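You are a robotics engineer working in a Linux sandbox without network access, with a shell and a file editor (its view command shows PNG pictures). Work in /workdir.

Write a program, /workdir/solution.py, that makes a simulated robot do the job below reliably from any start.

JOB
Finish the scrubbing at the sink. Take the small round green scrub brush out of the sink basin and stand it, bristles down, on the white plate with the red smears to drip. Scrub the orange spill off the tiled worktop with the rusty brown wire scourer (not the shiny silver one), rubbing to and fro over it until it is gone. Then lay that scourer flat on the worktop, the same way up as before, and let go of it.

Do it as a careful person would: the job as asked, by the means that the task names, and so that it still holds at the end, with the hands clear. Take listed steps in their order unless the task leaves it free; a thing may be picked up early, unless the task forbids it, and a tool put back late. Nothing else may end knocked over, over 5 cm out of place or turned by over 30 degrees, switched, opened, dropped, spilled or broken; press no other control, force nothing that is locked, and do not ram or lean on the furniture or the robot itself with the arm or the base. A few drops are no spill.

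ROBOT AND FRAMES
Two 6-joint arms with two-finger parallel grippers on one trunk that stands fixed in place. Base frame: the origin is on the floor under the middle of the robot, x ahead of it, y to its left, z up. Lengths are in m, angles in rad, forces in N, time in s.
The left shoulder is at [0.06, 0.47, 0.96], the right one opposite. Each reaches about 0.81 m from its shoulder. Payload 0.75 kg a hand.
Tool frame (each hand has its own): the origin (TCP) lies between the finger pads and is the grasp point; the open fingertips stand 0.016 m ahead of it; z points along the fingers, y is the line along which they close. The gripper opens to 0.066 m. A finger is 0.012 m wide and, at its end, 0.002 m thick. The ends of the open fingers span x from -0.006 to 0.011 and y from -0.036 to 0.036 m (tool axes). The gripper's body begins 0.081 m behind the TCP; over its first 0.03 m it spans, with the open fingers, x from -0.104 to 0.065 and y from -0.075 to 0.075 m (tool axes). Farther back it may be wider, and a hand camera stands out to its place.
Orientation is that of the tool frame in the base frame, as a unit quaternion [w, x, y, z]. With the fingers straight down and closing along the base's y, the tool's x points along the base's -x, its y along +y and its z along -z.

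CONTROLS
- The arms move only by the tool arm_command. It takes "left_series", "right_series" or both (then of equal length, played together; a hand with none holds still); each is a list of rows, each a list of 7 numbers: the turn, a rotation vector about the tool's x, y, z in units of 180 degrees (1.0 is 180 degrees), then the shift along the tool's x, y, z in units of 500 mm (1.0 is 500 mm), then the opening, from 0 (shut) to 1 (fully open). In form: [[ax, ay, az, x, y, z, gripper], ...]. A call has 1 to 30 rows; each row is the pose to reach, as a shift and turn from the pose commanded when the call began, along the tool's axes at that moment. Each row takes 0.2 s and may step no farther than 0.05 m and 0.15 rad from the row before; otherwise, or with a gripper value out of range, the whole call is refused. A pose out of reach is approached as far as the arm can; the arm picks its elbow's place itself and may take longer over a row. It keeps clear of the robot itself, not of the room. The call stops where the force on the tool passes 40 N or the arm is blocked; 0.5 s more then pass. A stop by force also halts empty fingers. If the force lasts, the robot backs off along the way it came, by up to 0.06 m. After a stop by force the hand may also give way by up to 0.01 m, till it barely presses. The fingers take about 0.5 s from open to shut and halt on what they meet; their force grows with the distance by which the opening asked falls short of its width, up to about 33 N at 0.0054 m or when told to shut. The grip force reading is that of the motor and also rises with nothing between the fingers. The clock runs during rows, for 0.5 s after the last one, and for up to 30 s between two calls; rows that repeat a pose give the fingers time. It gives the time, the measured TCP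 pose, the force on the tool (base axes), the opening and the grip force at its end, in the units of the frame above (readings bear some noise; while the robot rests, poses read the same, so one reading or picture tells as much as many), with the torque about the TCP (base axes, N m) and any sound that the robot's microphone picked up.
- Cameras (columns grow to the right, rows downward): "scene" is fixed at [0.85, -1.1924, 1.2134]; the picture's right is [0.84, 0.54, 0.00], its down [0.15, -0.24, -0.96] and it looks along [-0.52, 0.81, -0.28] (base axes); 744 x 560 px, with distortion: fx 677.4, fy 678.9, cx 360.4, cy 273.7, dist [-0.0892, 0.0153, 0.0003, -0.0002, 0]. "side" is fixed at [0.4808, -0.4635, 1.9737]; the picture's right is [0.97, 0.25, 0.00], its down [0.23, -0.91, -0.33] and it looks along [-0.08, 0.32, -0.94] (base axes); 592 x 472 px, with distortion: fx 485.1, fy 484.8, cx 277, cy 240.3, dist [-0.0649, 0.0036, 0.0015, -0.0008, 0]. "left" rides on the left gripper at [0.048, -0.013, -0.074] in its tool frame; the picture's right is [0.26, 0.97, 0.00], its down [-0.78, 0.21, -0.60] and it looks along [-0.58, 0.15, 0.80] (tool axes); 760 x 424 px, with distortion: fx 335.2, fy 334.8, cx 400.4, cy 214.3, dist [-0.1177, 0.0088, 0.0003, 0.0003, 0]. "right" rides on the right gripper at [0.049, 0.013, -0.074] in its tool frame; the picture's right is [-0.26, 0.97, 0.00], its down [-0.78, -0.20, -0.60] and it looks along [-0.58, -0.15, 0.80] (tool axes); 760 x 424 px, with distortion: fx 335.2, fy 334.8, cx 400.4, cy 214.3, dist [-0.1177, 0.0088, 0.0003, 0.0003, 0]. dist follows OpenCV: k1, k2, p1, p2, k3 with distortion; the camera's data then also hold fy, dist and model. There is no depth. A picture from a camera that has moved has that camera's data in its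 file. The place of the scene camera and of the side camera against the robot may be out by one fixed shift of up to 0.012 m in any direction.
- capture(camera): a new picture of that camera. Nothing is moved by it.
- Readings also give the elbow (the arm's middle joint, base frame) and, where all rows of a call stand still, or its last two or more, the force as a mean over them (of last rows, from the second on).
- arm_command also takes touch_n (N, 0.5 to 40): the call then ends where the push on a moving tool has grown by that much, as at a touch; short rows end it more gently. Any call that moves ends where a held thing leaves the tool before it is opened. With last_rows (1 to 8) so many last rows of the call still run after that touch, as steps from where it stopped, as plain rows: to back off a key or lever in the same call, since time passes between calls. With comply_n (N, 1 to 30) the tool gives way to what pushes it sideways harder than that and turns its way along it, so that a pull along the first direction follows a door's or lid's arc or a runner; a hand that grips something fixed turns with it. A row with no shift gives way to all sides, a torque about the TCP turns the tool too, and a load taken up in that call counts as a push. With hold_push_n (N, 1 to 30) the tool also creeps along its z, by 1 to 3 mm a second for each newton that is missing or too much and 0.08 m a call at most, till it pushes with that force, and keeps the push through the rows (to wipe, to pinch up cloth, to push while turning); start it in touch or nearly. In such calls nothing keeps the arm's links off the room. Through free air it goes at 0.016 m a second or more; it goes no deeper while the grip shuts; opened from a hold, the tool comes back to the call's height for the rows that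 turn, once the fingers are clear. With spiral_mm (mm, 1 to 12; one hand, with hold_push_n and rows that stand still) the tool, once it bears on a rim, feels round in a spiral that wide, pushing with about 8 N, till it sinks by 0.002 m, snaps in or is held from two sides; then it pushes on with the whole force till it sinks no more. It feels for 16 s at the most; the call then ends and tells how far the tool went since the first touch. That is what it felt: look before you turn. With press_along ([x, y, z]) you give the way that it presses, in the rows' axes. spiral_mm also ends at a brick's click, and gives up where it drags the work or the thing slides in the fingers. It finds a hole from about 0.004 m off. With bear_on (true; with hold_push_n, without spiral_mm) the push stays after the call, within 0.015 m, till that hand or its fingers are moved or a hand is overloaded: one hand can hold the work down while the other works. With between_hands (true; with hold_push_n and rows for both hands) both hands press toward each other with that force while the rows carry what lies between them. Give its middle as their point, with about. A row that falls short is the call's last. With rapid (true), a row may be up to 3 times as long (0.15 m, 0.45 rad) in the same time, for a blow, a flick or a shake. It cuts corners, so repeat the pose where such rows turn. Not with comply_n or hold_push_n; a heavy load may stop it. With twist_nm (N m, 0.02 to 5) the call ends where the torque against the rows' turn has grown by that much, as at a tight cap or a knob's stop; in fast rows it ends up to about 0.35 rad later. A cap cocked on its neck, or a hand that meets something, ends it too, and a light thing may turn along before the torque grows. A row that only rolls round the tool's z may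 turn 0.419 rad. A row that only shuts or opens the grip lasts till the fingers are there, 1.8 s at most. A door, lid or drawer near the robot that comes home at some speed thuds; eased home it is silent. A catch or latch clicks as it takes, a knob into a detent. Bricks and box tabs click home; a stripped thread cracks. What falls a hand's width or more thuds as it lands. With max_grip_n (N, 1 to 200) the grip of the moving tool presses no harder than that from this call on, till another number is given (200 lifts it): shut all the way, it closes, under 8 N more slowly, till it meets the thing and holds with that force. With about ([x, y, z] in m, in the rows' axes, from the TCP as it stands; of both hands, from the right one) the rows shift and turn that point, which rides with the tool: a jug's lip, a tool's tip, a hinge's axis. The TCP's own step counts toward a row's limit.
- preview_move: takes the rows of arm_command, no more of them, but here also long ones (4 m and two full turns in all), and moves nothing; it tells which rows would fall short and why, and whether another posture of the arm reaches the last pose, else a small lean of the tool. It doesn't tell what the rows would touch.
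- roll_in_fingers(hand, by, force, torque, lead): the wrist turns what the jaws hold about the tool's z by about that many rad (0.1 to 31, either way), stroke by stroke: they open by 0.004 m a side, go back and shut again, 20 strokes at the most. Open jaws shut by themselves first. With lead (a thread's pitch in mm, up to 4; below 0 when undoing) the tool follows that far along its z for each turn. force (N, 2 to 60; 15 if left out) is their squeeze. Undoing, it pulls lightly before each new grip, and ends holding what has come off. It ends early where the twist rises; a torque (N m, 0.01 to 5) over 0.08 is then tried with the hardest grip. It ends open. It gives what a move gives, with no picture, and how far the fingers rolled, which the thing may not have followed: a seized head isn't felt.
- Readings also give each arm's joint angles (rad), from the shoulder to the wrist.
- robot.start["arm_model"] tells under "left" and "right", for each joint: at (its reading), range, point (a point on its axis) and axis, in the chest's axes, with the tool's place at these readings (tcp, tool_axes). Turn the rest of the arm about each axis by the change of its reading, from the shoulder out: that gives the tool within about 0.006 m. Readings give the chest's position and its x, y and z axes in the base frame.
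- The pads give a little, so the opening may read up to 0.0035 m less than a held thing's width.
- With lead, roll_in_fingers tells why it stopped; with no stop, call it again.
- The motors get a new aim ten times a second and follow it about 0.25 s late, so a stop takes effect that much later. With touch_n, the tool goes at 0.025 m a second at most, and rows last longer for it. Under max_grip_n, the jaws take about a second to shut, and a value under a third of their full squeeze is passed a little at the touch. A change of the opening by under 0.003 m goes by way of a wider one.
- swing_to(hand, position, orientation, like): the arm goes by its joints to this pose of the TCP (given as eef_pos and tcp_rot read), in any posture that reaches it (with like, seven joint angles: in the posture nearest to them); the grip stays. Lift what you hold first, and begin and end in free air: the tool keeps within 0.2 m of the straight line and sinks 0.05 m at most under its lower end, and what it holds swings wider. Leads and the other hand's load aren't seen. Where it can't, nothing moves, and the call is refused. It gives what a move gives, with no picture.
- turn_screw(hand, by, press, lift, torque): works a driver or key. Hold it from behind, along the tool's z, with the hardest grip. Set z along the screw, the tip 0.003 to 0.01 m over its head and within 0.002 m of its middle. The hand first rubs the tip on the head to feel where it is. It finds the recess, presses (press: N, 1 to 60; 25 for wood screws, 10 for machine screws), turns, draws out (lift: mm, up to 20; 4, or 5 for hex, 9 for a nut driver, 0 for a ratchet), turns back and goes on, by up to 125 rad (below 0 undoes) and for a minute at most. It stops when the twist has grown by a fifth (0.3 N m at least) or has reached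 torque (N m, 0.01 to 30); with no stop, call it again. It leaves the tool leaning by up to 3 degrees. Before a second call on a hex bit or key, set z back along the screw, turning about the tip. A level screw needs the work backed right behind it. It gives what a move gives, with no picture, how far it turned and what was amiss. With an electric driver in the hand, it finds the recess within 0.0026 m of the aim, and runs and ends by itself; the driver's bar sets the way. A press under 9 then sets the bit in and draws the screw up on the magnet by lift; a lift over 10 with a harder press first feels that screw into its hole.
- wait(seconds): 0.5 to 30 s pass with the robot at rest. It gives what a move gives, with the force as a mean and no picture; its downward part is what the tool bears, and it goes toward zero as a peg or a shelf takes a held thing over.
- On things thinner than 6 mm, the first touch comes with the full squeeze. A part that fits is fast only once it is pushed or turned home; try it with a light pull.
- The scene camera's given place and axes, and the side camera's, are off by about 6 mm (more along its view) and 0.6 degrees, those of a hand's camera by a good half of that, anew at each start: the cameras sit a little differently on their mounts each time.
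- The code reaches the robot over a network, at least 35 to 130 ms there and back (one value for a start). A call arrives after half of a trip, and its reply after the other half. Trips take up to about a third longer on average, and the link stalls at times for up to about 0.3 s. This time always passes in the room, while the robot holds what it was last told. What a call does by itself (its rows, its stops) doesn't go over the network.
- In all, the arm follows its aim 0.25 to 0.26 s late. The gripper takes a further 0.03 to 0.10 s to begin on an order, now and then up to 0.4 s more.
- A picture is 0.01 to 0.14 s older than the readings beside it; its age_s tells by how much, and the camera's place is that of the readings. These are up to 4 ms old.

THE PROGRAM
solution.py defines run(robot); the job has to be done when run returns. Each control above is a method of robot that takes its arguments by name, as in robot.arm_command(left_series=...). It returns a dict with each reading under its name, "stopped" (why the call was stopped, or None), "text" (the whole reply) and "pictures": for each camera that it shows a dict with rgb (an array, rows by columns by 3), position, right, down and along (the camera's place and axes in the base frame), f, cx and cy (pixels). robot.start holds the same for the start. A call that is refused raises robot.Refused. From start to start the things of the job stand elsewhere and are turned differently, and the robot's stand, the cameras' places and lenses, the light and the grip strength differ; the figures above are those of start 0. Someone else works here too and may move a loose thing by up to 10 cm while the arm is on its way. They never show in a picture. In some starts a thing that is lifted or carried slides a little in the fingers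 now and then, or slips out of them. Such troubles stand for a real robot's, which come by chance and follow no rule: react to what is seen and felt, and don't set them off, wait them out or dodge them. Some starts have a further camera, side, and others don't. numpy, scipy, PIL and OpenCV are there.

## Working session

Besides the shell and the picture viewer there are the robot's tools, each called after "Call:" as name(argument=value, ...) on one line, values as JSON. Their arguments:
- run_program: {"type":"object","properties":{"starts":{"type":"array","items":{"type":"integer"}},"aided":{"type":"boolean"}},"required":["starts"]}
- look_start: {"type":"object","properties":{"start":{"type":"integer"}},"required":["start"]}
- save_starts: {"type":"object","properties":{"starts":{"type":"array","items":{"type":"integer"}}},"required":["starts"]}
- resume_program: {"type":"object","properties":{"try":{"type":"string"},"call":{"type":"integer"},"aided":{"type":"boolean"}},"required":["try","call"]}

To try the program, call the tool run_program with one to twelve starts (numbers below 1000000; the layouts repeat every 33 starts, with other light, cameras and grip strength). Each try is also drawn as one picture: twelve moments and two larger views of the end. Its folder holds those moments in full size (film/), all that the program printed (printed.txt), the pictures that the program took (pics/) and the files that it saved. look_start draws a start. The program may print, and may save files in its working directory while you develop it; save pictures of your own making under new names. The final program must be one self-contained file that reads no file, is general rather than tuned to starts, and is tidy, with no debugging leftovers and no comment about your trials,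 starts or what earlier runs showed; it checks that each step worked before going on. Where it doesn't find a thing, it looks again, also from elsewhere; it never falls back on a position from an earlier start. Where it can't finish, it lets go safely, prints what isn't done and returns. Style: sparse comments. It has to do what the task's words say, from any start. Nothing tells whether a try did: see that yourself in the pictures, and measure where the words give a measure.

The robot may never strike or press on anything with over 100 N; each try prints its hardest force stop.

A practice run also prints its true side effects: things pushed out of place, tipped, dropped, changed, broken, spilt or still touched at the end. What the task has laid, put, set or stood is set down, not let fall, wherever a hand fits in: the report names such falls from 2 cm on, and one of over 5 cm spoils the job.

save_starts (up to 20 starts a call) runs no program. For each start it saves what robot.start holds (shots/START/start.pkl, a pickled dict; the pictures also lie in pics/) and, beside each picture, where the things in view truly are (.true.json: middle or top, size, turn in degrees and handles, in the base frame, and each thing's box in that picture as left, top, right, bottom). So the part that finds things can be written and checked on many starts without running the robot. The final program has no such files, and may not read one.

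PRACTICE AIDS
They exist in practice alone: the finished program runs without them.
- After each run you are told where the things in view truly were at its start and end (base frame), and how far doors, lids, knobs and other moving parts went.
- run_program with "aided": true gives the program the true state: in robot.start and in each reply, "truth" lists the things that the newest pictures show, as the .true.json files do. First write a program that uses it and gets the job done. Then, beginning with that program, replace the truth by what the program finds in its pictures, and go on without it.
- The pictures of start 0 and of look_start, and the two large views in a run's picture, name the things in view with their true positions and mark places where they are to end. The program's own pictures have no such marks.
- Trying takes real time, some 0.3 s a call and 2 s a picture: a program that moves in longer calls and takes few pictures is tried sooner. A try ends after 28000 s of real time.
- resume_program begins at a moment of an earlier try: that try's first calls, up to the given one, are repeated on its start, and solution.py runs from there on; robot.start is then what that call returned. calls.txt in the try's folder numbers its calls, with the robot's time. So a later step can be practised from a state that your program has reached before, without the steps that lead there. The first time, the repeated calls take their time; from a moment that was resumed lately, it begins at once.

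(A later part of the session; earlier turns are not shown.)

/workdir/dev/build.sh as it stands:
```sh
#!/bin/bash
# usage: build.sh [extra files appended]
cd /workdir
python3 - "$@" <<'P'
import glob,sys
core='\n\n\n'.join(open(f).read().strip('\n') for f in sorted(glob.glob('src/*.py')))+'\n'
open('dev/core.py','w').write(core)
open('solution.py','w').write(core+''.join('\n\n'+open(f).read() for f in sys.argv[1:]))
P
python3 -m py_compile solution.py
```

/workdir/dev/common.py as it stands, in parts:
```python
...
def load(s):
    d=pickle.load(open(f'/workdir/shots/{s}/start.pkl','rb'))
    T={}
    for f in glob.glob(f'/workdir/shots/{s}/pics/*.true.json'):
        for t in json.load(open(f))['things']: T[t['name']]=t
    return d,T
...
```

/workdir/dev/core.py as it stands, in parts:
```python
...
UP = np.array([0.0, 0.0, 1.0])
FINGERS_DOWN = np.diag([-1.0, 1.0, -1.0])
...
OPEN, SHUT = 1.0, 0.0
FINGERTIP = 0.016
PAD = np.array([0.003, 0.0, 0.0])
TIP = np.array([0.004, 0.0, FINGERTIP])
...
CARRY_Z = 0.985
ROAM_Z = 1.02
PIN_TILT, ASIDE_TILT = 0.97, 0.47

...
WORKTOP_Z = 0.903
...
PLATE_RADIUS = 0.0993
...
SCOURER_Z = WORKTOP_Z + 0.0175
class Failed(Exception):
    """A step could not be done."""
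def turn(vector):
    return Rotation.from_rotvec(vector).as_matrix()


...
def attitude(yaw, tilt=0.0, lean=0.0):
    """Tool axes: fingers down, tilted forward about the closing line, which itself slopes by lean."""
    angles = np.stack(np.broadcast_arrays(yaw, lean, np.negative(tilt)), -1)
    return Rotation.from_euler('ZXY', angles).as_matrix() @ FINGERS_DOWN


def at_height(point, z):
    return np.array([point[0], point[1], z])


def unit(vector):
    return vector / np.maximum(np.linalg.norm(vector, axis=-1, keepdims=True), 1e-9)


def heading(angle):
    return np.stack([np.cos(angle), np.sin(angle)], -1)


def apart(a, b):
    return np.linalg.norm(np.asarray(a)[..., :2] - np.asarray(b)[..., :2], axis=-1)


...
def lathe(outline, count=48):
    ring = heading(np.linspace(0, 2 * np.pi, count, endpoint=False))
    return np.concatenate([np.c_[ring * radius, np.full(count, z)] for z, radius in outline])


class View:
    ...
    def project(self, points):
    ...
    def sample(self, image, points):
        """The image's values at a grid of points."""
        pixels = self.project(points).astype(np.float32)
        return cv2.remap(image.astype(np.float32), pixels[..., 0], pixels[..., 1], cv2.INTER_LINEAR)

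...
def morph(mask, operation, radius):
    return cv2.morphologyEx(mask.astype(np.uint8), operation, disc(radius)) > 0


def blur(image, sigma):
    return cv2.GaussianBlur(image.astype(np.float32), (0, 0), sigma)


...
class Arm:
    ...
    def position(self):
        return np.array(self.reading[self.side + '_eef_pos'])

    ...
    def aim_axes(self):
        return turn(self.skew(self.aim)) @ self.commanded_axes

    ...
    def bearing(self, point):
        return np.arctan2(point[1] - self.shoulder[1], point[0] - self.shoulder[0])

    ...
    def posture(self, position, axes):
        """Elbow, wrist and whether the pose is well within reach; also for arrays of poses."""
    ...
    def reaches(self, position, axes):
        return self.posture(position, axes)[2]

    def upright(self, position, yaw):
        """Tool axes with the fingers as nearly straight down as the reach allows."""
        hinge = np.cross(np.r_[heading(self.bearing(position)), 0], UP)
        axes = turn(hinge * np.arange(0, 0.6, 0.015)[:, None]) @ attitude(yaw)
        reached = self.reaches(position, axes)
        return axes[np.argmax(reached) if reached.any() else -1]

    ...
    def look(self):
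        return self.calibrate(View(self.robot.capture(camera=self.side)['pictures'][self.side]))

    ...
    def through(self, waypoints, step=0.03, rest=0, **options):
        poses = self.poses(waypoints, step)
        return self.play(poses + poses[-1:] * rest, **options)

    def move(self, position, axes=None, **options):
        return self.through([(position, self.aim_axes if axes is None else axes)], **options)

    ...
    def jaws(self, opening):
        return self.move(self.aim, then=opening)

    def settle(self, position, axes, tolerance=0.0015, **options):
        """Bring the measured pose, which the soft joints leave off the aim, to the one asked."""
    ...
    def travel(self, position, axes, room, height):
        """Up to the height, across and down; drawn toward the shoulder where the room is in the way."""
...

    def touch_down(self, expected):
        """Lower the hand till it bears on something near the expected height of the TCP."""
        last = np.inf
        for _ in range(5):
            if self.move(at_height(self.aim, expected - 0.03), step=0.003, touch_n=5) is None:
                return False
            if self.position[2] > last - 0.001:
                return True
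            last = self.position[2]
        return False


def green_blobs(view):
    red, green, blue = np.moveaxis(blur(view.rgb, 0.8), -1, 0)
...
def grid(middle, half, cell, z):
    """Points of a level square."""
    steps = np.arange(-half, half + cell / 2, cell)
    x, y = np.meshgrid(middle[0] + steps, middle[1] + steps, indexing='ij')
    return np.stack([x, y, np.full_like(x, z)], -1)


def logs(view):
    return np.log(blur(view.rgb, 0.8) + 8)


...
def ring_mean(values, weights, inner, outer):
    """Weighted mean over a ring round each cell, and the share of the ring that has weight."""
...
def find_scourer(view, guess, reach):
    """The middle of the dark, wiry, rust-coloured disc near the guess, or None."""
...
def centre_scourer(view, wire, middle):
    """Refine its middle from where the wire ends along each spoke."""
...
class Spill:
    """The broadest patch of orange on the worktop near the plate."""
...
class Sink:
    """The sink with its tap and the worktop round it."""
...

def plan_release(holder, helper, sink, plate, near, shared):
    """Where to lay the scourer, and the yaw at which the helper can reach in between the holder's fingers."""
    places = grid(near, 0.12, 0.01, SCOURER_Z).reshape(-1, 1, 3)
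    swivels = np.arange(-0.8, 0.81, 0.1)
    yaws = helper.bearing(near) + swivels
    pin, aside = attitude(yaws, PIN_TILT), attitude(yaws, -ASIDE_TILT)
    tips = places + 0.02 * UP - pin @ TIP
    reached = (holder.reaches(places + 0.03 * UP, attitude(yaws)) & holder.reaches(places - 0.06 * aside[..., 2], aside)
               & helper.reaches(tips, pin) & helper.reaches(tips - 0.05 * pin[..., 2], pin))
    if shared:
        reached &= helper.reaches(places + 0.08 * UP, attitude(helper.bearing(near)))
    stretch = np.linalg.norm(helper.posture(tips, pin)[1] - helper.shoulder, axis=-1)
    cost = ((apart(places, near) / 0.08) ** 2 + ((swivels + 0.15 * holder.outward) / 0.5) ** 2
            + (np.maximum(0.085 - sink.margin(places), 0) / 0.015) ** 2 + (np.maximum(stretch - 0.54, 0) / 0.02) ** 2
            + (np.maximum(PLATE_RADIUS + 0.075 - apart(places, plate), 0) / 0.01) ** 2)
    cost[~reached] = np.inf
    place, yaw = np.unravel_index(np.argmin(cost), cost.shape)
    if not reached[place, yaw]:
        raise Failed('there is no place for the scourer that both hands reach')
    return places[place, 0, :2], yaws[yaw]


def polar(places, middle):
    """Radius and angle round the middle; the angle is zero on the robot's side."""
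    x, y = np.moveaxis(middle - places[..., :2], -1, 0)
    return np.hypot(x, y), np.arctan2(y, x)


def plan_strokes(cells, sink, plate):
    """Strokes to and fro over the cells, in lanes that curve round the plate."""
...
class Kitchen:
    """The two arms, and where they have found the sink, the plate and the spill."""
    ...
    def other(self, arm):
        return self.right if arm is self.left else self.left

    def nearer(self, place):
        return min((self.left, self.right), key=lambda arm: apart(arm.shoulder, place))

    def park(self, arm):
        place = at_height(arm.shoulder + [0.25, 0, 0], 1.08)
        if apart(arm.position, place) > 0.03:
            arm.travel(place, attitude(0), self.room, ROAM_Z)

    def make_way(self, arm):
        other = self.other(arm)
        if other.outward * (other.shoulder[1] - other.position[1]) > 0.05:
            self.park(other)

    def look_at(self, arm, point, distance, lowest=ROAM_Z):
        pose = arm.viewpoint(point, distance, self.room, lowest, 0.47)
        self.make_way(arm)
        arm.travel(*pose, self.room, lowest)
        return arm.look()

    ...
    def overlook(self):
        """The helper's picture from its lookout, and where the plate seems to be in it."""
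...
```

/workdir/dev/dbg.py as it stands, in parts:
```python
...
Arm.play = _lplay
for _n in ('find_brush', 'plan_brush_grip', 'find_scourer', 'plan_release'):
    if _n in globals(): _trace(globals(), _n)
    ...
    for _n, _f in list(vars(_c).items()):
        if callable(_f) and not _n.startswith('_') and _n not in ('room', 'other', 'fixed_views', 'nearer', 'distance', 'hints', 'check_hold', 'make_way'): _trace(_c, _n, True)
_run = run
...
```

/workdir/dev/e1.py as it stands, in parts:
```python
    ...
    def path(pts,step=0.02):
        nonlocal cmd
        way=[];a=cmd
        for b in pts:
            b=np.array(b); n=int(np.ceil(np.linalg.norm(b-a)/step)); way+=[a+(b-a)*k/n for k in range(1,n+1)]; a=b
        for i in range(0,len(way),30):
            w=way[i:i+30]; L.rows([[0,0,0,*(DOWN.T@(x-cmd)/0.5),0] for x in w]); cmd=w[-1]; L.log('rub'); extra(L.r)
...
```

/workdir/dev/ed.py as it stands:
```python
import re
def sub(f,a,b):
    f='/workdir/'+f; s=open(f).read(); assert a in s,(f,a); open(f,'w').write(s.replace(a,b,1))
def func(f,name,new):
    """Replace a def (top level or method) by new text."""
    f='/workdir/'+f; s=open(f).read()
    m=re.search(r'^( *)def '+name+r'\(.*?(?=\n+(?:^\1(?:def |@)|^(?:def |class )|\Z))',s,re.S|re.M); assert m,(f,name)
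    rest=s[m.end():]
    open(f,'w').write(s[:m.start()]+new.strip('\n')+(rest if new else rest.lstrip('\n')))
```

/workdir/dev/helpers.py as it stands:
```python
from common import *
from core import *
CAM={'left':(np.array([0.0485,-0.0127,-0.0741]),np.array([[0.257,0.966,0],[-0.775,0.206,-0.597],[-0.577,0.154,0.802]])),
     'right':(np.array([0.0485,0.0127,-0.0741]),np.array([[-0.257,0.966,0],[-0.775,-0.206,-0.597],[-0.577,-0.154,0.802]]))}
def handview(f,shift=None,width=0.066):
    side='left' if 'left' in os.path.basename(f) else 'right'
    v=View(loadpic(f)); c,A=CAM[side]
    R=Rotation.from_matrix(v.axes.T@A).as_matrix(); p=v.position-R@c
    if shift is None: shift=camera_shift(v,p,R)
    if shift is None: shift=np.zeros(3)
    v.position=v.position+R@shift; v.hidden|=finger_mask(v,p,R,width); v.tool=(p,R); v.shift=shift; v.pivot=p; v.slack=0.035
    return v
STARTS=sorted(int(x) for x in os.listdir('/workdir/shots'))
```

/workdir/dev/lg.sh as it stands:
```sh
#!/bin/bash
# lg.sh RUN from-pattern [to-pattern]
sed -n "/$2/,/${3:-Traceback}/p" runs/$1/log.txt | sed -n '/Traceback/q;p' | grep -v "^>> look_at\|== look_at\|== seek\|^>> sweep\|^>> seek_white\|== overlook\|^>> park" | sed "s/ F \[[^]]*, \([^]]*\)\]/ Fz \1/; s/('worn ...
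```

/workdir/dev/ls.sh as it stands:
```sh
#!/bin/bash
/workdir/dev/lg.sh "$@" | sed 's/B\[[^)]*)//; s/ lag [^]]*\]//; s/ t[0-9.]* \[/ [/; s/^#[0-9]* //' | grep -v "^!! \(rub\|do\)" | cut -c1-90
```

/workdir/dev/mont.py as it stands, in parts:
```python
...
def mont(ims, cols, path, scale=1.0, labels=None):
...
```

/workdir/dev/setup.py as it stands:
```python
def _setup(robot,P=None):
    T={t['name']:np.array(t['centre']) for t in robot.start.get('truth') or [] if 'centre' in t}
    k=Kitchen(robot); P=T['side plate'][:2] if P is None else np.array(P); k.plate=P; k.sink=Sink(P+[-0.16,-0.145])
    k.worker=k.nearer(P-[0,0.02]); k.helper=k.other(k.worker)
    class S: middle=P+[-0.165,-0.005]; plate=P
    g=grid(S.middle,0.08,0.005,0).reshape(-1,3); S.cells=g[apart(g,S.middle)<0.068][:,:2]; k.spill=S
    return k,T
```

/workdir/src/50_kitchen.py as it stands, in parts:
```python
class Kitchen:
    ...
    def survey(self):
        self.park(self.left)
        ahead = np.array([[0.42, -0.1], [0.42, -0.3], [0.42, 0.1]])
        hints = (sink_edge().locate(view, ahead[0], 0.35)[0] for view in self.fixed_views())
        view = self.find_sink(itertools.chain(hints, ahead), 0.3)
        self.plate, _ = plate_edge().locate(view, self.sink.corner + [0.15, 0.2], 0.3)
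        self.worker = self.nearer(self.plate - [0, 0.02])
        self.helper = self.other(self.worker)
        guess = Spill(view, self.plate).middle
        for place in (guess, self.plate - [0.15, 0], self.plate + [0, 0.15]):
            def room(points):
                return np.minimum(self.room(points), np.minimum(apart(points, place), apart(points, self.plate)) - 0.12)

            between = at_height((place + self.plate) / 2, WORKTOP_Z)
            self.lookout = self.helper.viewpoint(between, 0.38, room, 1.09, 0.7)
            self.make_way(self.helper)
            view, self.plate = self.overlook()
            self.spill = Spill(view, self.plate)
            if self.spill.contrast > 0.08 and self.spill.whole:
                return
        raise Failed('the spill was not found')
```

```bash
cd /workdir; dev/ls.sh 023_start9 '@' | sed -n 8,46p; cd dev; cat > tnear.py <<'E'
from helpers import *
ims=[];labs=[]
for run in sys.argv[1:]:
    shift=None
    for f in sorted(glob.glob(f'/workdir/runs/{run}/pics/*_left.png'))[1:]:
        v=handview(f,shift); shift=v.shift; p,R=v.tool
        if p[2]>0.94: continue
        s=find_scourer(v,p,0.07)
        im=v.rgb.copy()
        if s is not None:
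            for q in v.project(s+lathe([(0,0.037)])): cv2.circle(im,q.astype(int).tolist(),3,(0,255,0),-1)
        print(run,os.path.basename(f),p.round(4),None if s is None else (s.round(4),((s-p)@R*1000).round(1)))
        ims.append(im);labs.append(os.path.basename(f)[:3])
mont(ims,5,'m1.jpg',0.42,labs)
E
python3 tnear.py 023_start22 023_start9
```

```text
l n15 [.4045 .335 .9644] <y55 t-0 l-1> Fz 5.3 w .0659 .0  
pic left  S[.382 .295 .92] 27.0)
l n3 [.4063 .3351 .9287] <y55 t-0 l-1> Fz 7.1 w .0659 .1  
l n11 [.4071 .3352 .9205] <y55 t-0 l-1> Fz -.5 w .0659 .0 {'touch_n': 5} row 5: touch
l n11 [.4052 .3361 .9205] <y55 t0 l-0> Fz 1.1 w .0659 .0 {'touch_n': 5} row 2: touch
l n2 [.3971 .3232 .9201] <y55 t1 l-0> Fz 3.7 w .0659 .0  
l n11 [.3895 .1659 .9234] <y55 t0 l-0> Fz -1.4 w .0659 .0  
pic left  S[.374 .14 .922]
l n3 [.3921 .1654 .9233] <y55 t-16 l-0> Fz 4.5 w .0659 .0  
r n20 [.3417 .0856 .9987] <y55 t55 l0> Fz .3 w .0659 .1  
r n1 [.342 .0868 .9983] <y55 t55 l0> Fz 1.4 w .0232 .0 {'then': .35} 
r n4 [.3682 .1299 .9619] <y55 t55 l0> Fz -.6 w .0232 .0  
r n2 [.3704 .1327 .9493] <y55 t56 l1> Fz 5.2 w .0232 .1  
r n1 [.3709 .1339 .9456] <y55 t57 l1> Fz 8.6 w .0232 .1  
pic scene  S[.375 .138 .92]
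pic left  S[.375 .138 .92]
l n3 [.3921 .1658 .9233] <y55 t-17 l-1> Fz 11.8 w .0659 .1  
pic left  S[.375 .138 .92]
l n2 [.3919 .1657 .9232] <y55 t-16 l-1> Fz 12.1 w .0659 .1  
pic left  S[.375 .138 .92]
l n2 [.3842 .1544 .9232] <y56 t-16 l-1> Fz 6.4 w .0659 .0  
pic left  S[.373 .136 .92]
pic scene  S[.373 .136 .92]
r n6 [.3465 .0935 .9782] <y55 t54 l0> Fz -4.2 w .0232 .0  
pic left  S[.367 .129 .921]
l n3 [.3763 .1471 .9267] <y55 t-0 l-1> Fz -2.0 w .0659 .1  
pic left  S[.361 .121 .92]
pic scene  S[.361 .121 .92]
l n1 [.3772 .1466 .9268] <y55 t0 l-0> Fz .7 w .0 .1 {'then': .0} 
pic left  S[.334 .114 .921]
pic scene  S[.334 .114 .921]
r n20 [.313 -.4712 1.0774] <y-0 t-0 l1> Fz -7.0 w .0232 .1  
>> rub left arr(577 2)
l n17 [.3623 .1685 .9359] <y17 t-0 l1> Fz -2.5 w .0 .1  row 11: the held thing left the to
!! sweep the scourer is not in the fingers
023_start22 014_left.png [0.3882 0.1679 0.9214] (array([0.3754, 0.1541, 0.9205]), array([18.6,  2.5,  1.8]))
023_start22 023_left.png [0.3888 0.1662 0.9227] (array([0.3759, 0.1532, 0.9205]), array([17.9,  3. ,  3. ]))
023_start22 025_left.png [0.3788 0.1544 0.922 ] (array([0.3712, 0.1466, 0.9205]), array([10.6,  1.8,  1.9]))
023_start22 027_left.png [0.3748 0.1473 0.9222] (array([0.371 , 0.1448, 0.9205]), array([4.2, 1.7, 1.9]))
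023_start22 029_left.png [0.3686 0.1396 0.9215] (array([0.3698, 0.147 , 0.9205]), array([-6.7,  3.3,  0.8]))
023_start22 032_left.png [0.3671 0.1363 0.9224] (array([0.3678, 0.1406, 0.9205]), array([-4. ,  1.9,  1.8]))
023_start22 034_left.png [0.3666 0.1363 0.9239] (array([0.3674, 0.1415, 0.9205]), array([-4.9,  2.2,  3.3]))
023_start22 037_left.png [0.3667 0.1358 0.9242] (array([0.3619, 0.1486, 0.9205]), array([-7.9, 11.2,  3.8]))
023_start22 076_left.png [0.4177 0.1622 0.9209] (array([0.426 , 0.1656, 0.9205]), array([-6.2,  6.3, -0.1]))
023_start22 082_left.png [0.376  0.1427 0.9252] (array([0.3759, 0.1469, 0.9205]), array([-5.2,  2.5,  2.6]))
023_start9 014_left.png [0.3896 0.1642 0.9236] (array([0.3751, 0.1477, 0.9205]), array([21.6,  3.1,  4.2]))
023_start9 023_left.png [0.3923 0.1644 0.9236] (array([0.3728, 0.1427, 0.9205]), array([25.9,  4.5, 13. ]))
023_start9 025_left.png [0.3922 0.1644 0.9234] (array([0.3736, 0.1411, 0.9205]), array([27. ,  2.9, 12.7]))
023_start9 027_left.png [0.3922 0.1644 0.9234] (array([0.3741, 0.1411, 0.9205]), array([26.8,  2.5, 12.4]))
023_start9 029_left.png [0.3845 0.1531 0.9234] (array([0.3742, 0.1415, 0.9205]), array([13.4,  2.4,  7.9]))
023_start9 032_left.png [0.3838 0.1528 0.9237] (array([0.3663, 0.1325, 0.9205]), array([24. ,  3.8, 11.9]))
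023_start9 034_left.png [0.3769 0.146  0.9268] (array([0.3621, 0.1273, 0.9205]), array([23.3,  2.1,  7.6]))
023_start9 038_left.png [0.3774 0.1449 0.9269] (array([0.3287, 0.1199, 0.9205]), array([47. , 27.1,  9.5]))
```

View /workdir/dev/m1.jpg

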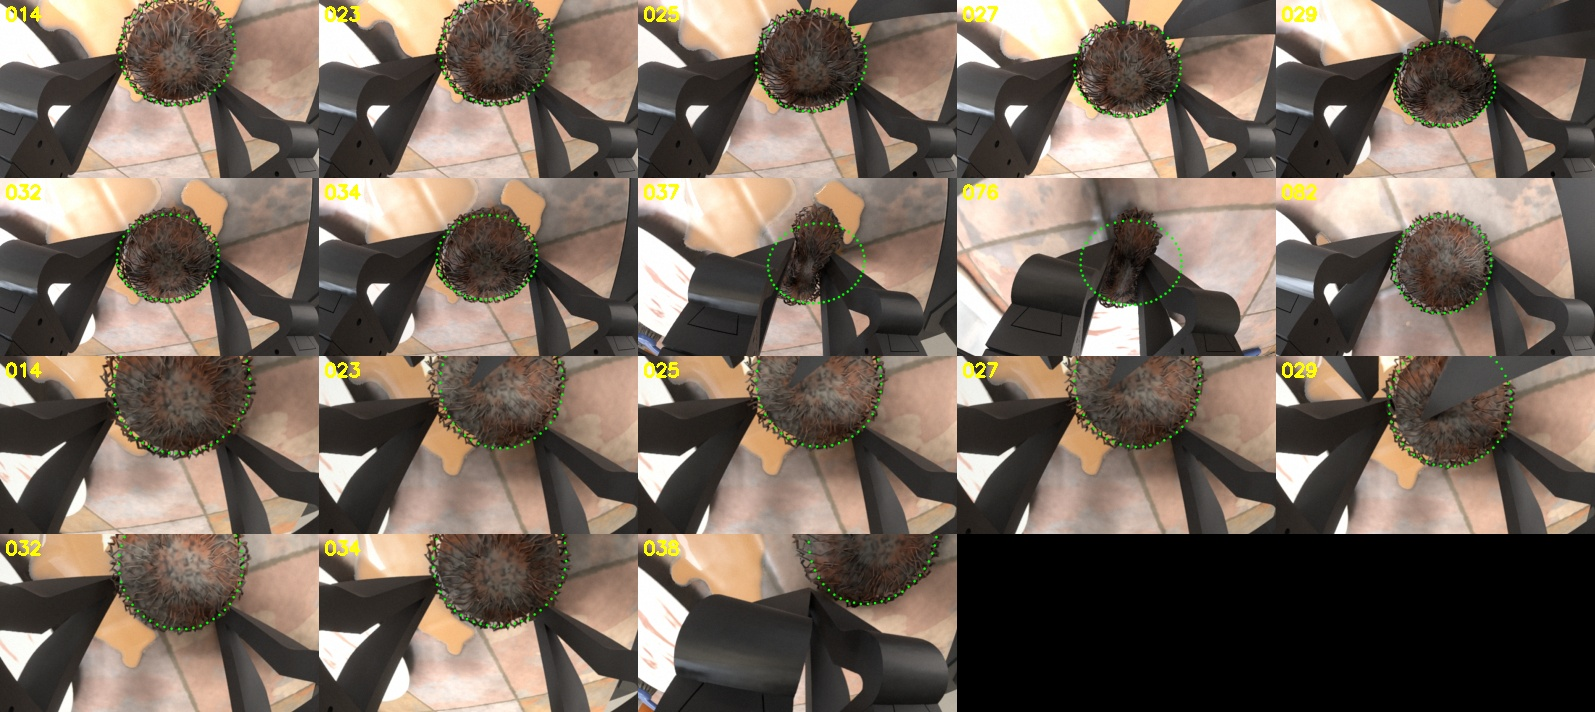

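```bash
cd /workdir; cp -r src old/src2; cd dev; cat > /tmp/e.py <<'E'
from ed import *
sub('src/00_head.py','PIN_TILT, ASIDE_TILT = 0.97, 0.47','STOP_TILT, ASIDE_TILT = 0.92, 0.45\nSTOP_GAP = 0.06')
func('src/20_arm.py','touch_down','''
    def touch_down(self, expected):
        """Lower the hand till it bears on something; True if that is near the expected height of the TCP."""
        last, push = np.inf, 5
        for _ in range(7):
            if self.move(at_height(self.aim, expected - 0.035), step=0.003, touch_n=push) is None:
                return False
            stuck, last = self.position[2] > last - 0.001, self.position[2]
            if stuck and (last < expected + 0.012 or push > 5):
                return last < expected + 0.012
            push = 10 if stuck else 5
        return False
''')
func('src/32_scourer.py','find_scourer','''
class Wire:
    """Where a picture shows dark, wiry, rust-coloured discs of the scourer's size."""

    CELL = 0.003

    def __init__(self, view, points):
        colour, self.shade = logs(view), np.log(view.rgb.mean(-1) + 25)
        self.grain = np.clip(blur(np.abs(blur(self.shade, 0.7) - blur(self.shade, 2.2)), 2) / 0.025 - 0.5, 0, 1)
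        self.clear = ~morph(view.hidden, cv2.MORPH_DILATE, 4)
        seen = view.sample(self.clear, points) > 0.99
        layers = [view.sample(image, points) for image in (self.shade, self.grain, colour[..., 0] - colour[..., 2])]
        (self.dark, share), (wiry, _), (rust, _) = (
            ring_mean(layer, seen, 0.012 / self.CELL, 0.033 / self.CELL) for layer in layers)
        (self.light, around), (rough, _) = (
            ring_mean(layer, seen, 0.046 / self.CELL, 0.06 / self.CELL) for layer in layers[:2])
        self.score = (wiry - 0.7 * rough) * np.clip((rust - 0.08) / 0.14, 0, 1) * (share > 0.6) * (around > 0.3)


def find_scourer(view, guess, reach):
    """Its middle, seen from above, or None."""
    points = grid(guess, reach + 0.05, Wire.CELL, SCOURER_Z)
    wire = Wire(view, points)
    score = wire.score * np.clip((wire.light - wire.dark) / 0.45, 0, 1.3) * (apart(points, guess) < reach)
    best = np.unravel_index(np.argmax(score), score.shape)
    if score[best] < 0.45:
        return None
    body = np.minimum(wire.grain, np.clip((wire.light[best] - blur(wire.shade, 1.5)) / 0.3, 0, 1))
    return centre_scourer(view, np.where(wire.clear, body, np.nan), points[best])


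def sight_scourer(view, guess):
    """The guess, moved sideways to where a low camera sees the scourer, or None."""
    sight = unit(guess - view.position)
    across = unit(np.cross(UP, sight))
    upward = np.cross(sight, across) * np.hypot(sight[2], 0.5 * apart(sight, UP))
    offsets = grid([0, 0], 0.1, Wire.CELL, 0)
    score = Wire(view, guess + offsets @ [across, upward, sight]).score * (np.abs(offsets).max(-1) < 0.05)
    if score.max() < 0.3:
        return None
    return guess + across * offsets[score > 0.9 * score.max(), 0].mean()
''')
func('src/40_plan.py','plan_release','''
def plan_meeting(holder, helper, sink, plate, near):
    """A place for the scourer that both hands reach from opposite sides, and the heading from helper to holder."""
    places = grid(plate - [0.15, 0], 0.3, 0.01, SCOURER_Z).reshape(-1, 3)
    places = places[(sink.margin(places) > 0.05) & (apart(places, plate) > PLATE_RADIUS + 0.055), None]
    swivels = np.arange(-0.6, 0.61, 0.1)
    yaws = helper.bearing(places.T).T + swivels
    stop, aside, back = attitude(yaws, STOP_TILT), attitude(yaws, -ASIDE_TILT), level(yaws)
    tips = places - STOP_GAP * back
    reached = (holder.reaches(places + 0.045 * back + 0.04 * UP, attitude(yaws))
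               & holder.reaches(places - 0.03 * back, attitude(yaws)) & holder.reaches(places - 0.07 * back, aside)
               & helper.reaches(tips - stop @ TIP, stop) & (sink.margin(tips) > 0.025))
    stretch = np.linalg.norm(helper.posture(tips - stop @ TIP, stop)[1] - helper.shoulder, axis=-1)
    margin = np.minimum(sink.margin(places), sink.margin(tips) + 0.035)
    gap = np.minimum(apart(places + 0.03 * back, plate), apart(places - 0.04 * back, plate)) - PLATE_RADIUS
    cost = (apart(places, near) / 0.05 + ((swivels + 0.15 * holder.outward) / 0.5) ** 2
            + (np.maximum(0.085 - margin, 0) / 0.015) ** 2 + (np.maximum(stretch - 0.55, 0) / 0.02) ** 2
            + (np.maximum(0.075 - gap, 0) / 0.01) ** 2)
    best = np.unravel_index(np.argmin(np.where(reached, cost, np.inf)), cost.shape)
    if not reached[best]:
        raise Failed('there is no place for the scourer that both hands reach')
    return places[best[0], 0], yaws[best]


def plan_push(arms, start, goal, standoff, keep_off):
    """The arm, its yaw and the way back from the thing, to push it along with the open fingers."""
    course = np.arctan2(*(start - goal)[1::-1])
    options = []
    for arm, aside, flip in itertools.product(arms, np.arange(-0.7, 0.71, 0.1), (0, np.pi)):
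        back, yaw = level(course + aside), course + aside + flip
        ends = [at_height(end, WORKTOP_Z + 0.04) + standoff * back for end in (start, goal)]
        attitudes = [arm.upright(end, yaw) for end in ends]
        if all(arm.reaches(end, axes) for end, axes in zip(ends, attitudes)):
            slope = max(apart(axes[:, 2], UP) for axes in attitudes)
            crowding = sum(max(PLATE_RADIUS + 0.06 - apart(end, place), 0) for end in ends for place in keep_off)
            options.append(((aside / 0.5) ** 2 + flip + (slope / 0.15) ** 2 + crowding / 0.005, arm, yaw, back))
    if not options:
        raise Failed('neither hand can get behind the thing')
    return min(options, key=lambda option: option[0])[1:]
''')
sub('src/00_head.py','''def apart(a, b):''','''def level(angle):
    return np.stack([np.cos(angle), np.sin(angle), np.zeros_like(angle)], -1)


def apart(a, b):''')
sub('src/00_head.py',"""    return Rotation.from_euler('ZXY', angles).as_matrix() @ FINGERS_DOWN""","""    return Rotation.from_euler('ZXY', angles.reshape(-1, 3)).as_matrix().reshape(angles.shape + (3,)) @ FINGERS_DOWN""")
E
python3 /tmp/e.py 2>&1 || PYTHONPATH=. python3 /tmp/e.py
cat > ../src/70_scrubjob.py <<'E'
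class ScrubJob:
    """The scourer is wider than the open jaws, so they slide on and off it sideways while the other hand stops it."""

    def __init__(self, kitchen):
        self.kitchen = kitchen
        self.arm, self.helper = kitchen.worker, kitchen.helper
        # The height at which each TCP reads when its fingertips touch the worktop.
        self.levels = {self.arm: WORKTOP_Z + FINGERTIP, self.helper: WORKTOP_Z + FINGERTIP}

    def seek(self, expected):
        kitchen = self.kitchen
        around = kitchen.sink.corner + np.array([[0.04, 0.33], [-0.02, 0.15], [0.1, 0.5], [0.25, 0.35]])
        for place in [*expected, *around]:
            view = kitchen.look_at(kitchen.nearer(place), at_height(place, SCOURER_Z), 0.3)
            scourer = find_scourer(view, place, 0.22)
            if scourer is not None:
                return scourer
        raise Failed('the rusty scourer was not found')

    def watch(self, arm, guess, reach):
        view = arm.look()
        view.position -= UP * (self.levels[arm] - FINGERTIP - WORKTOP_Z)
        scourer = find_scourer(view, guess, reach)
        if scourer is None:
            raise Failed('the scourer is no longer where it was')
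        return scourer

    def land(self, arm, spot, axes):
        arm.move(at_height(spot, self.levels[arm] + 0.003), axes, step=0.015)
        if self.kitchen.sink.margin(spot) > 0.02:
            if not arm.touch_down(WORKTOP_Z + FINGERTIP):
                raise Failed('the fingers did not get down to the worktop')
            self.levels[arm] = arm.position[2]

    def herd(self, arm, scourer, place, yaw, back):
        """Set the open fingers down behind the scourer and push it to the place."""
        kitchen = self.kitchen
        kitchen.make_way(arm)
        above = at_height(scourer + 0.025 * back, WORKTOP_Z + 0.07)
        arm.travel(above, arm.upright(above, yaw), kitchen.room, CARRY_Z)
        seen = self.watch(arm, scourer, 0.04)
        if apart(seen, scourer) > 0.025:
            raise Failed('the scourer has been moved')
        spot = seen + 0.042 * back
        arm.move(at_height(spot, WORKTOP_Z + 0.055))
        self.land(arm, spot, arm.upright(spot, yaw))
        goal = place if apart(scourer, place) > 0.025 else seen - 0.01 * back
        course = np.linspace(seen, goal, 6)[1:, :2] - kitchen.plate
        course = kitchen.plate + unit(course) * np.maximum(apart(course, UP), PLATE_RADIUS + 0.055)[:, None]
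        spots = [at_height(point, self.levels[arm]) + 0.02 * back for point in course]
        arm.through([(spot, arm.upright(spot, yaw)) for spot in spots], step=0.015)
        return self.watch(arm, arm.position - 0.02 * back, 0.04)

    def fetch(self, scourer):
        """Bring it, before the worker's open fingers, to where both hands reach it. Returns the worker's yaw."""
        kitchen, arm = self.kitchen, self.arm
        for _ in range(4):
            place, yaw = plan_meeting(arm, self.helper, kitchen.sink, kitchen.plate, scourer)
            in_line = unit(scourer - place) @ level(yaw) > 0.75
            within_reach = arm.reaches(scourer + 0.04 * level(yaw) + 0.04 * UP, attitude(yaw))
            if apart(scourer, place) < 0.025 or (in_line and within_reach):
                self.herd(arm, scourer, place, yaw, level(yaw))
                return yaw
            pusher, yaw, back = plan_push((arm, self.helper), scourer, place, 0.035, [kitchen.plate])
            scourer = self.herd(pusher, scourer, place, yaw, back)
            pusher.through([(pusher.aim + 0.03 * back + rise * UP, pusher.aim_axes) for rise in (0.005, 0.07)], 0.015)
        raise Failed('the scourer would not be pushed within reach')

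    def ahead(self, yaw):
        """How far the scourer's middle lies before the worker's pads."""
        pads = self.arm.position + self.arm.axes @ PAD
        offset = (pads - self.watch(self.arm, pads, 0.06)) @ turn(UP * yaw)
        if abs(offset[1]) > 0.015:
            raise Failed('the scourer has got away sideways')
        return offset[0]

    def set_stop(self, yaw):
        """Stand the helper's fingertips on the worktop just beyond the scourer."""
        helper, axes, back = self.helper, attitude(yaw, STOP_TILT), level(yaw)

        def behind(scourer, gap, height):
            return at_height(scourer - gap * back, WORKTOP_Z + height) - axes @ TIP

        guess = at_height(self.arm.position + self.arm.axes @ PAD - self.ahead(yaw) * back, SCOURER_Z)
        helper.travel(behind(guess, STOP_GAP + 0.03, 0.05), axes, self.kitchen.room, ROAM_Z)
        scourer = sight_scourer(helper.look(), guess)
        if scourer is None:
            scourer = guess
        helper.move(behind(scourer, STOP_GAP, 0.025), then=0.35)
        helper.settle(behind(scourer, STOP_GAP, 0.015), axes, 0.006)
        helper.look()
        if not helper.touch_down(behind(scourer, STOP_GAP, 0.004)[2]):
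            raise Failed('the helping fingers did not get down to the worktop')

    def clear_stop(self, yaw):
        helper = self.helper
        helper.through([(helper.aim + rise * UP - way * level(yaw), helper.aim_axes)
                        for rise, way in ((0.02, 0.02), (0.06, 0.06))], 0.015, then=OPEN)

    def slide(self, yaw, goal):
        """Drive the open fingers along the stopped scourer till its middle lies that far before them."""
        start = self.arm.aim
        while (left := self.ahead(yaw) - goal) > 0.002:
            if apart(self.arm.aim, start) > 0.09:
                raise Failed('the scourer was not stopped')
            self.arm.shift(-np.clip(0.8 * left, 0.005, 0.02) * level(yaw), step=0.005)
        self.helper.look()

    def grip(self, scourer):
        arm = self.arm
        yaw = self.fetch(scourer)
        arm.move(arm.aim, attitude(yaw, -0.2))
        self.set_stop(yaw)
        self.slide(yaw, -0.002)
        self.clear_stop(yaw)
        arm.move(arm.aim + 0.003 * UP, attitude(yaw))
        if abs(self.ahead(yaw)) > 0.011:
            raise Failed('the scourer did not stay between the fingers')
        arm.jaws(SHUT)
        arm.look()
        self.check_hold()

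    def check_hold(self):
        if self.arm.width < 0.012:
            raise Failed('the scourer is not in the fingers')

    def sweep(self, place, height, yaw=None):
        """Take the scourer to a place along an arc round the plate, by default lying across that arc."""
        arm, plate = self.arm, self.kitchen.plate
        (radius, angle), (last_radius, last_angle) = polar(arm.aim, plate), polar(place, plate)
        first_yaw = np.arctan2(-arm.aim_axes[1, 0], -arm.aim_axes[0, 0])
        count = int(np.ceil(apart(arm.aim, place) / 0.025)) + 1
        course = np.linspace([radius, angle, first_yaw], [last_radius, last_angle, last_angle if yaw is None else yaw], count + 1)
        places = [(at_height(plate - r * heading(a), self.levels[arm] + height), y) for r, a, y in course[1:]]
        arm.through([(place, arm.upright(place, y)) for place, y in places])
        self.check_hold()

    def rub(self, cells):
        kitchen = self.kitchen
        for place in plan_strokes(cells, kitchen.sink, kitchen.plate):
            self.sweep(place, -0.003)

    def residue(self):
        """What the helper still sees of the spill, with the scourer at its far end."""
        kitchen = self.kitchen
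        self.sweep(kitchen.spill.middle + [0, 0.075 * self.arm.outward], 0.0, 0.0)
        return kitchen.spill.residue(*kitchen.overlook(), self.arm.position)

    def lay(self):
        kitchen, arm = self.kitchen, self.arm
        place, yaw = plan_meeting(arm, self.helper, kitchen.sink, kitchen.plate, arm.position)
        self.sweep(place, -0.002, yaw)
        arm.jaws(OPEN)
        arm.move(arm.aim, attitude(yaw, -ASIDE_TILT))
        self.set_stop(yaw)
        self.slide(yaw, -0.028)
        self.clear_stop(yaw)
        arm.through([(arm.aim - 0.015 * level(yaw) + rise * UP, arm.aim_axes) for rise in (0.005, 0.07)], 0.012)
        return self.watch(arm, arm.position, 0.1)

    def do(self):
        kitchen = self.kitchen
        self.grip(self.seek([]))
        kitchen.park(self.helper)
        self.rub(kitchen.spill.cells)
        self.residue()
        self.seek([self.lay()])
E
cat > tplan.py <<'E'
from common import *
from core import *
import time
class R: pass
for s in range(33):
    d,T=load(s); r=R(); r.start=d
    k=Kitchen(r); P=np.array(T['side plate']['centre'][:2]); S=np.array(T['worn rusty scourer']['centre'])
    sink=Sink(P+[-0.16,-0.145]); w=k.nearer(P-[0,0.02]); h=k.other(w)
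    t=time.time()
    try: place,yaw=plan_meeting(w,h,sink,P,S)
    except Failed as e: print(s,P,e); continue
    t=time.time()-t
    inl=unit(S-place)@level(yaw); wr=w.reaches(S+0.04*level(yaw)+0.04*UP,attitude(yaw))
    extra=''
    if not(apart(S,place)<0.025 or (inl>0.75 and wr)):
        try:
            a,y,b=plan_push((w,h),S,place,0.035,[P]); extra=f'{a.side} yaw {np.degrees(y):.0f} back {np.degrees(np.arctan2(b[1],b[0])):.0f} course {np.degrees(np.arctan2(*(S-place)[1::-1])):.0f}'
        except Failed as e: extra=str(e)
    print(s,P,w.side[0],S[:2],place[:2].round(3),round(np.degrees(yaw)),'d%.2f'%apart(S,place),'%.2f'%inl,wr,extra,'%.1fs'%t)
E
./build.sh; python3 tplan.py
```

```text
Traceback (most recent call last):
  File "/tmp/e.py", line 1, in <module>
    from ed import *
ModuleNotFoundError: No module named 'ed'
0 [ 0.55 -0.08] r [0.404 0.105] [0.35 0.  ] -41 d0.12 -0.24 False left yaw 63 back 63 course 63 0.1s
1 [0.55 0.12] l [0.476 0.303] [0.4  0.22] 58 d0.11 0.98 True  0.1s
2 [ 0.55 -0.08] r [0.373 0.2  ] [0.34 0.02] -41 d0.18 -0.51 False left yaw 80 back 80 course 80 0.1s
3 [ 0.55 -0.08] r [0.45  0.159] [0.36 0.  ] -46 d0.18 -0.28 False left yaw 60 back 60 course 60 0.1s
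4 [0.55 0.22] l [0.429 0.398] [0.33 0.26] 58 d0.17 1.00 True  0.1s
5 [0.6  0.17] l [0.404 0.294] [0.39 0.23] 59 d0.07 0.95 True  0.1s
6 [ 0.55 -0.08] r [0.397 0.172] [0.35 0.01] -41 d0.17 -0.41 False left yaw 74 back 74 course 74 0.1s
7 [ 0.55 -0.08] r [0.437 0.12 ] [0.36 0.  ] -46 d0.14 -0.23 False left yaw 57 back 57 course 57 0.1s
8 [0.55 0.12] l [0.325 0.275] [0.33 0.25] 64 d0.03 0.79 True  0.1s
9 [0.55 0.12] l [0.382 0.295] [0.36 0.24] 61 d0.06 0.99 True  0.1s
10 [0.55 0.17] l [0.447 0.414] [0.36 0.24] 61 d0.19 1.00 True  0.1s
11 [ 0.55 -0.08] r [0.355 0.196] [0.35 0.01] -46 d0.19 -0.70 False left yaw 83 back 83 course 88 0.1s
12 [0.55 0.12] l [0.456 0.373] [0.38 0.24] 60 d0.15 1.00 True  0.1s
13 [ 0.55 -0.08] r [0.368 0.042] [0.36 0.  ] -40 d0.04 -0.49 False left yaw 79 back 79 course 79 0.1s
14 [0.55 0.12] l [0.391 0.235] [0.39 0.23] 59 d0.01 0.94 True  0.1s
15 [0.6  0.17] l [0.613 0.335] [0.42 0.22] 57 d0.22 0.90 False left yaw 48 back 48 course 31 0.1s
16 [0.55 0.17] l [0.342 0.336] [0.34 0.25] 63 d0.09 0.90 True  0.1s
17 [0.55 0.12] l [0.43  0.368] [0.37 0.24] 61 d0.14 1.00 True  0.1s
18 [ 0.55 -0.08] r [0.486 0.126] [0.36 0.  ] -46 d0.18 -0.02 False left yaw 45 back 45 course 45 0.1s
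19 [ 0.55 -0.08] r [0.3  0.12] [0.34 0.01] -47 d0.12 -0.92 False left yaw 87 back 87 course 110 0.1s
20 [0.55 0.12] l [0.314 0.232] [0.33 0.23] 63 d0.02 -0.34 True  0.1s
21 [ 0.55 -0.08] r [0.29  0.026] [0.34 0.01] -47 d0.05 -0.87 True right yaw 162 back 162 course 162 0.1s
22 [0.55 0.12] l [0.449 0.326] [0.39 0.23] 59 d0.11 1.00 True  0.1s
23 [0.6  0.17] l [0.376 0.285] [0.39 0.23] 59 d0.06 0.70 True left yaw 104 back 104 course 104 0.1s
24 [0.55 0.12] l [0.342 0.352] [0.34 0.25] 63 d0.10 0.90 True  0.1s
25 [0.55 0.17] l [0.367 0.304] [0.34 0.25] 63 d0.06 1.00 True  0.1s
26 [0.55 0.22] l [0.294 0.34 ] [0.33 0.27] 70 d0.08 0.68 True left yaw 106 back 106 course 117 0.1s
27 [0.55 0.22] l [0.329 0.352] [0.33 0.27] 64 d0.08 0.90 True  0.1s
28 [ 0.55 -0.08] r [0.443 0.161] [0.36 0.02] -45 d0.16 -0.25 False left yaw 60 back 60 course 60 0.1s
29 [ 0.55 -0.08] r [0.392 0.146] [0.35 0.01] -41 d0.14 -0.40 False left yaw 73 back 73 course 73 0.1s
30 [ 0.55 -0.08] r [0.312 0.146] [0.34 0.01] -47 d0.14 -0.86 False left yaw 84 back 84 course 102 0.1s
31 [ 0.55 -0.08] r [0.371 0.042] [0.36 0.01] -45 d0.03 -0.45 False left yaw 71 back 71 course 71 0.1s
32 [ 0.55 -0.08] r [0.393 0.157] [0.34 0.01] -41 d0.16 -0.37 False left yaw 70 back 70 course 70 0.1s
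```

```bash
cd /workdir/dev; cat > /tmp/e.py <<'E'
from ed import *
sub('src/50_kitchen.py','''        guess = Spill(view, self.plate).middle
''','''        self.map_spill(Spill(view, self.plate).middle)

    def map_spill(self, guess):
''')
E
PYTHONPATH=. python3 /tmp/e.py
cat > e8.py <<'E'
def _run(robot):
    k,T=_setup(robot); k.map_spill(k.spill.middle); job=ScrubJob(k)
    job.grip(job.seek([T['worn rusty scourer']]))
    k.helper.travel(*k.lookout,k.room,ROAM_Z)
    job.rub(k.spill.cells)
    job.residue()
    job.seek([job.lay()])
E
sed -i "s/'find_scourer', 'plan_release'/'find_scourer', 'plan_meeting', 'plan_push', 'sight_scourer'/; s/'check_hold', 'make_way')/'check_hold', 'make_way', 'watch')/" dbg.py
./build.sh dev/dbg.py dev/setup.py dev/e8.py
```

```text
(no output)
```

Call:
run_program(starts=[9,32,4,15], aided=true)

```text
start 9: the program ran to its end; ended at 58 s after 43 calls; force stops 0; side effects: old scourer is still touched; picture: runs/024_start9/film.png
truly, at the start (base frame, m): palm scrub brush middle [0.501, -0.174, 0.723], turned 27.0 degrees; side plate middle [0.55, 0.12, 0.913], turned -90.0 degrees; worn rusty scourer middle [0.382, 0.295, 0.92], turned 27.0 degrees; cereal bowl middle [0.6, 0.5, 0.937], turned -90.0 degrees; dish brush middle [0.685, 0.275, 0.923], turned -86.0 degrees; top drawer middle [0.552, 0.32, 0.767], slid to 0.0 (shut 0.0, open 0.64); mug middle [0.785, 0.33, 0.95], turned -120.0 degrees; tumbler middle [0.76, 0.46, 0.949], turned -90.0 degrees; steel scourer middle [0.78, 0.17, 0.92], turned -90.0 degrees
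truly, at the end (base frame, m): palm scrub brush middle [0.501, -0.174, 0.723], turned 27.0 degrees; side plate middle [0.55, 0.12, 0.913], turned -90.0 degrees; worn rusty scourer middle [0.351, 0.187, 0.933]; top drawer middle [0.552, 0.32, 0.767], slid to 0.0 (shut 0.0, open 0.64); dish brush middle [0.685, 0.275, 0.923], turned -86.0 degrees; second drawer middle [0.552, 0.32, 0.614], slid to 0.0 (shut 0.0, open 0.64); cereal bowl middle [0.6, 0.5, 0.937], turned -90.0 degrees; steel scourer middle [0.78, 0.17, 0.92], turned -90.0 degrees
truly, parts that move: top drawer slides from 0 (shut) to 640 (open) mm: 0 at the start, 0 to 0 on the way, 0 at the end; second drawer slides from 0 (shut) to 640 (open) mm: 0 at the start, 0 to 0 on the way, 0 at the end

real 172 s; failures: ['the scourer is not in the fingers']

start 32: the program ran to its end; ended at 76 s after 52 calls; force stops 0; side effects: old scourer tipped; old scourer is still touched; picture: runs/024_start32/film.png
truly, at the start (base frame, m): palm scrub brush middle [0.649, -0.415, 0.723], turned 32.0 degrees; side plate middle [0.55, -0.08, 0.913], turned -90.0 degrees; worn rusty scourer middle [0.393, 0.157, 0.92], turned 139.0 degrees; tiled worktop top [0.62, 0.57, 0.903], turned -90.0 degrees; top drawer middle [0.552, 0.12, 0.767], slid to 0.0 (shut 0.0, open 0.64); cereal bowl middle [0.6, 0.3, 0.937], turned -90.0 degrees; dish brush middle [0.685, 0.075, 0.923], turned -86.0 degrees
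truly, at the end (base frame, m): palm scrub brush middle [0.649, -0.415, 0.723], turned 32.0 degrees; side plate middle [0.55, -0.08, 0.913], turned -90.0 degrees; worn rusty scourer middle [0.359, -0.173, 0.931]; top drawer middle [0.552, 0.12, 0.767], slid to 0.0 (shut 0.0, open 0.64); cereal bowl middle [0.6, 0.3, 0.937], turned -90.0 degrees; dish brush middle [0.685, 0.075, 0.923], turned -86.0 degrees; steel scourer middle [0.78, -0.03, 0.92], turned -90.0 degrees; rubber sink stopper middle [0.37, 0.55, 0.917], turned -90.0 degrees
truly, parts that move: top drawer slides from 0 (shut) to 640 (open) mm: 0 at the start, 0 to 0 on the way, 0 at the end; second drawer slides from 0 (shut) to 640 (open) mm: 0 at the start, 0 to 0 on the way, 0 at the end

real 221 s; failures: ['the scourer is not in the fingers']

start 4: the program ran to its end; ended at 153 s after 91 calls; force stops 0; side effects: none; picture: runs/024_start4/film.png
truly, at the start (base frame, m): palm scrub brush middle [0.526, -0.195, 0.723], turned -39.0 degrees; side plate middle [0.55, 0.22, 0.913], turned -90.0 degrees; worn rusty scourer middle [0.429, 0.398, 0.92], turned -95.0 degrees; cereal bowl middle [0.6, 0.6, 0.937], turned -90.0 degrees; dish brush middle [0.685, 0.375, 0.923], turned -86.0 degrees; top drawer middle [0.552, 0.42, 0.767], slid to 0.0 (shut 0.0, open 0.64)
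truly, at the end (base frame, m): palm scrub brush middle [0.526, -0.195, 0.723], turned -39.0 degrees; side plate middle [0.566, 0.211, 0.913], turned -73.0 degrees; worn rusty scourer middle [0.316, 0.244, 0.92]
truly, parts that move: top drawer slides from 0 (shut) to 640 (open) mm: 0 at the start, 0 to 0 on the way, 0 at the end; second drawer slides from 0 (shut) to 640 (open) mm: 0 at the start, 0 to 0 on the way, 0 at the end
real 502 s; failures: []

start 15: the program ran to its end; ended at 162 s after 102 calls; force stops 0; side effects: none; picture: runs/024_start15/film.png
truly, at the start (base frame, m): palm scrub brush middle [0.598, -0.141, 0.723], turned 63.0 degrees; side plate middle [0.6, 0.17, 0.913], turned -90.0 degrees; worn rusty scourer middle [0.613, 0.335, 0.92], turned -151.0 degrees; tiled worktop top [0.67, 0.82, 0.903], turned -90.0 degrees
truly, at the end (base frame, m): palm scrub brush middle [0.598, -0.141, 0.723], turned 63.0 degrees; side plate middle [0.6, 0.17, 0.913], turned -90.0 degrees; worn rusty scourer middle [0.382, 0.175, 0.92]
truly, parts that move: top drawer slides from 0 (shut) to 640 (open) mm: 0 at the start, 0 to 0 on the way, 0 at the end; second drawer slides from 0 (shut) to 640 (open) mm: 0 at the start, 0 to 0 on the way, 0 at the end; spray bottle trigger turns from 0 (shut) to 20 (open) degrees: -0 at the start, -0 to -0 on the way, -0 at the end
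real 507 s; failures: []
```

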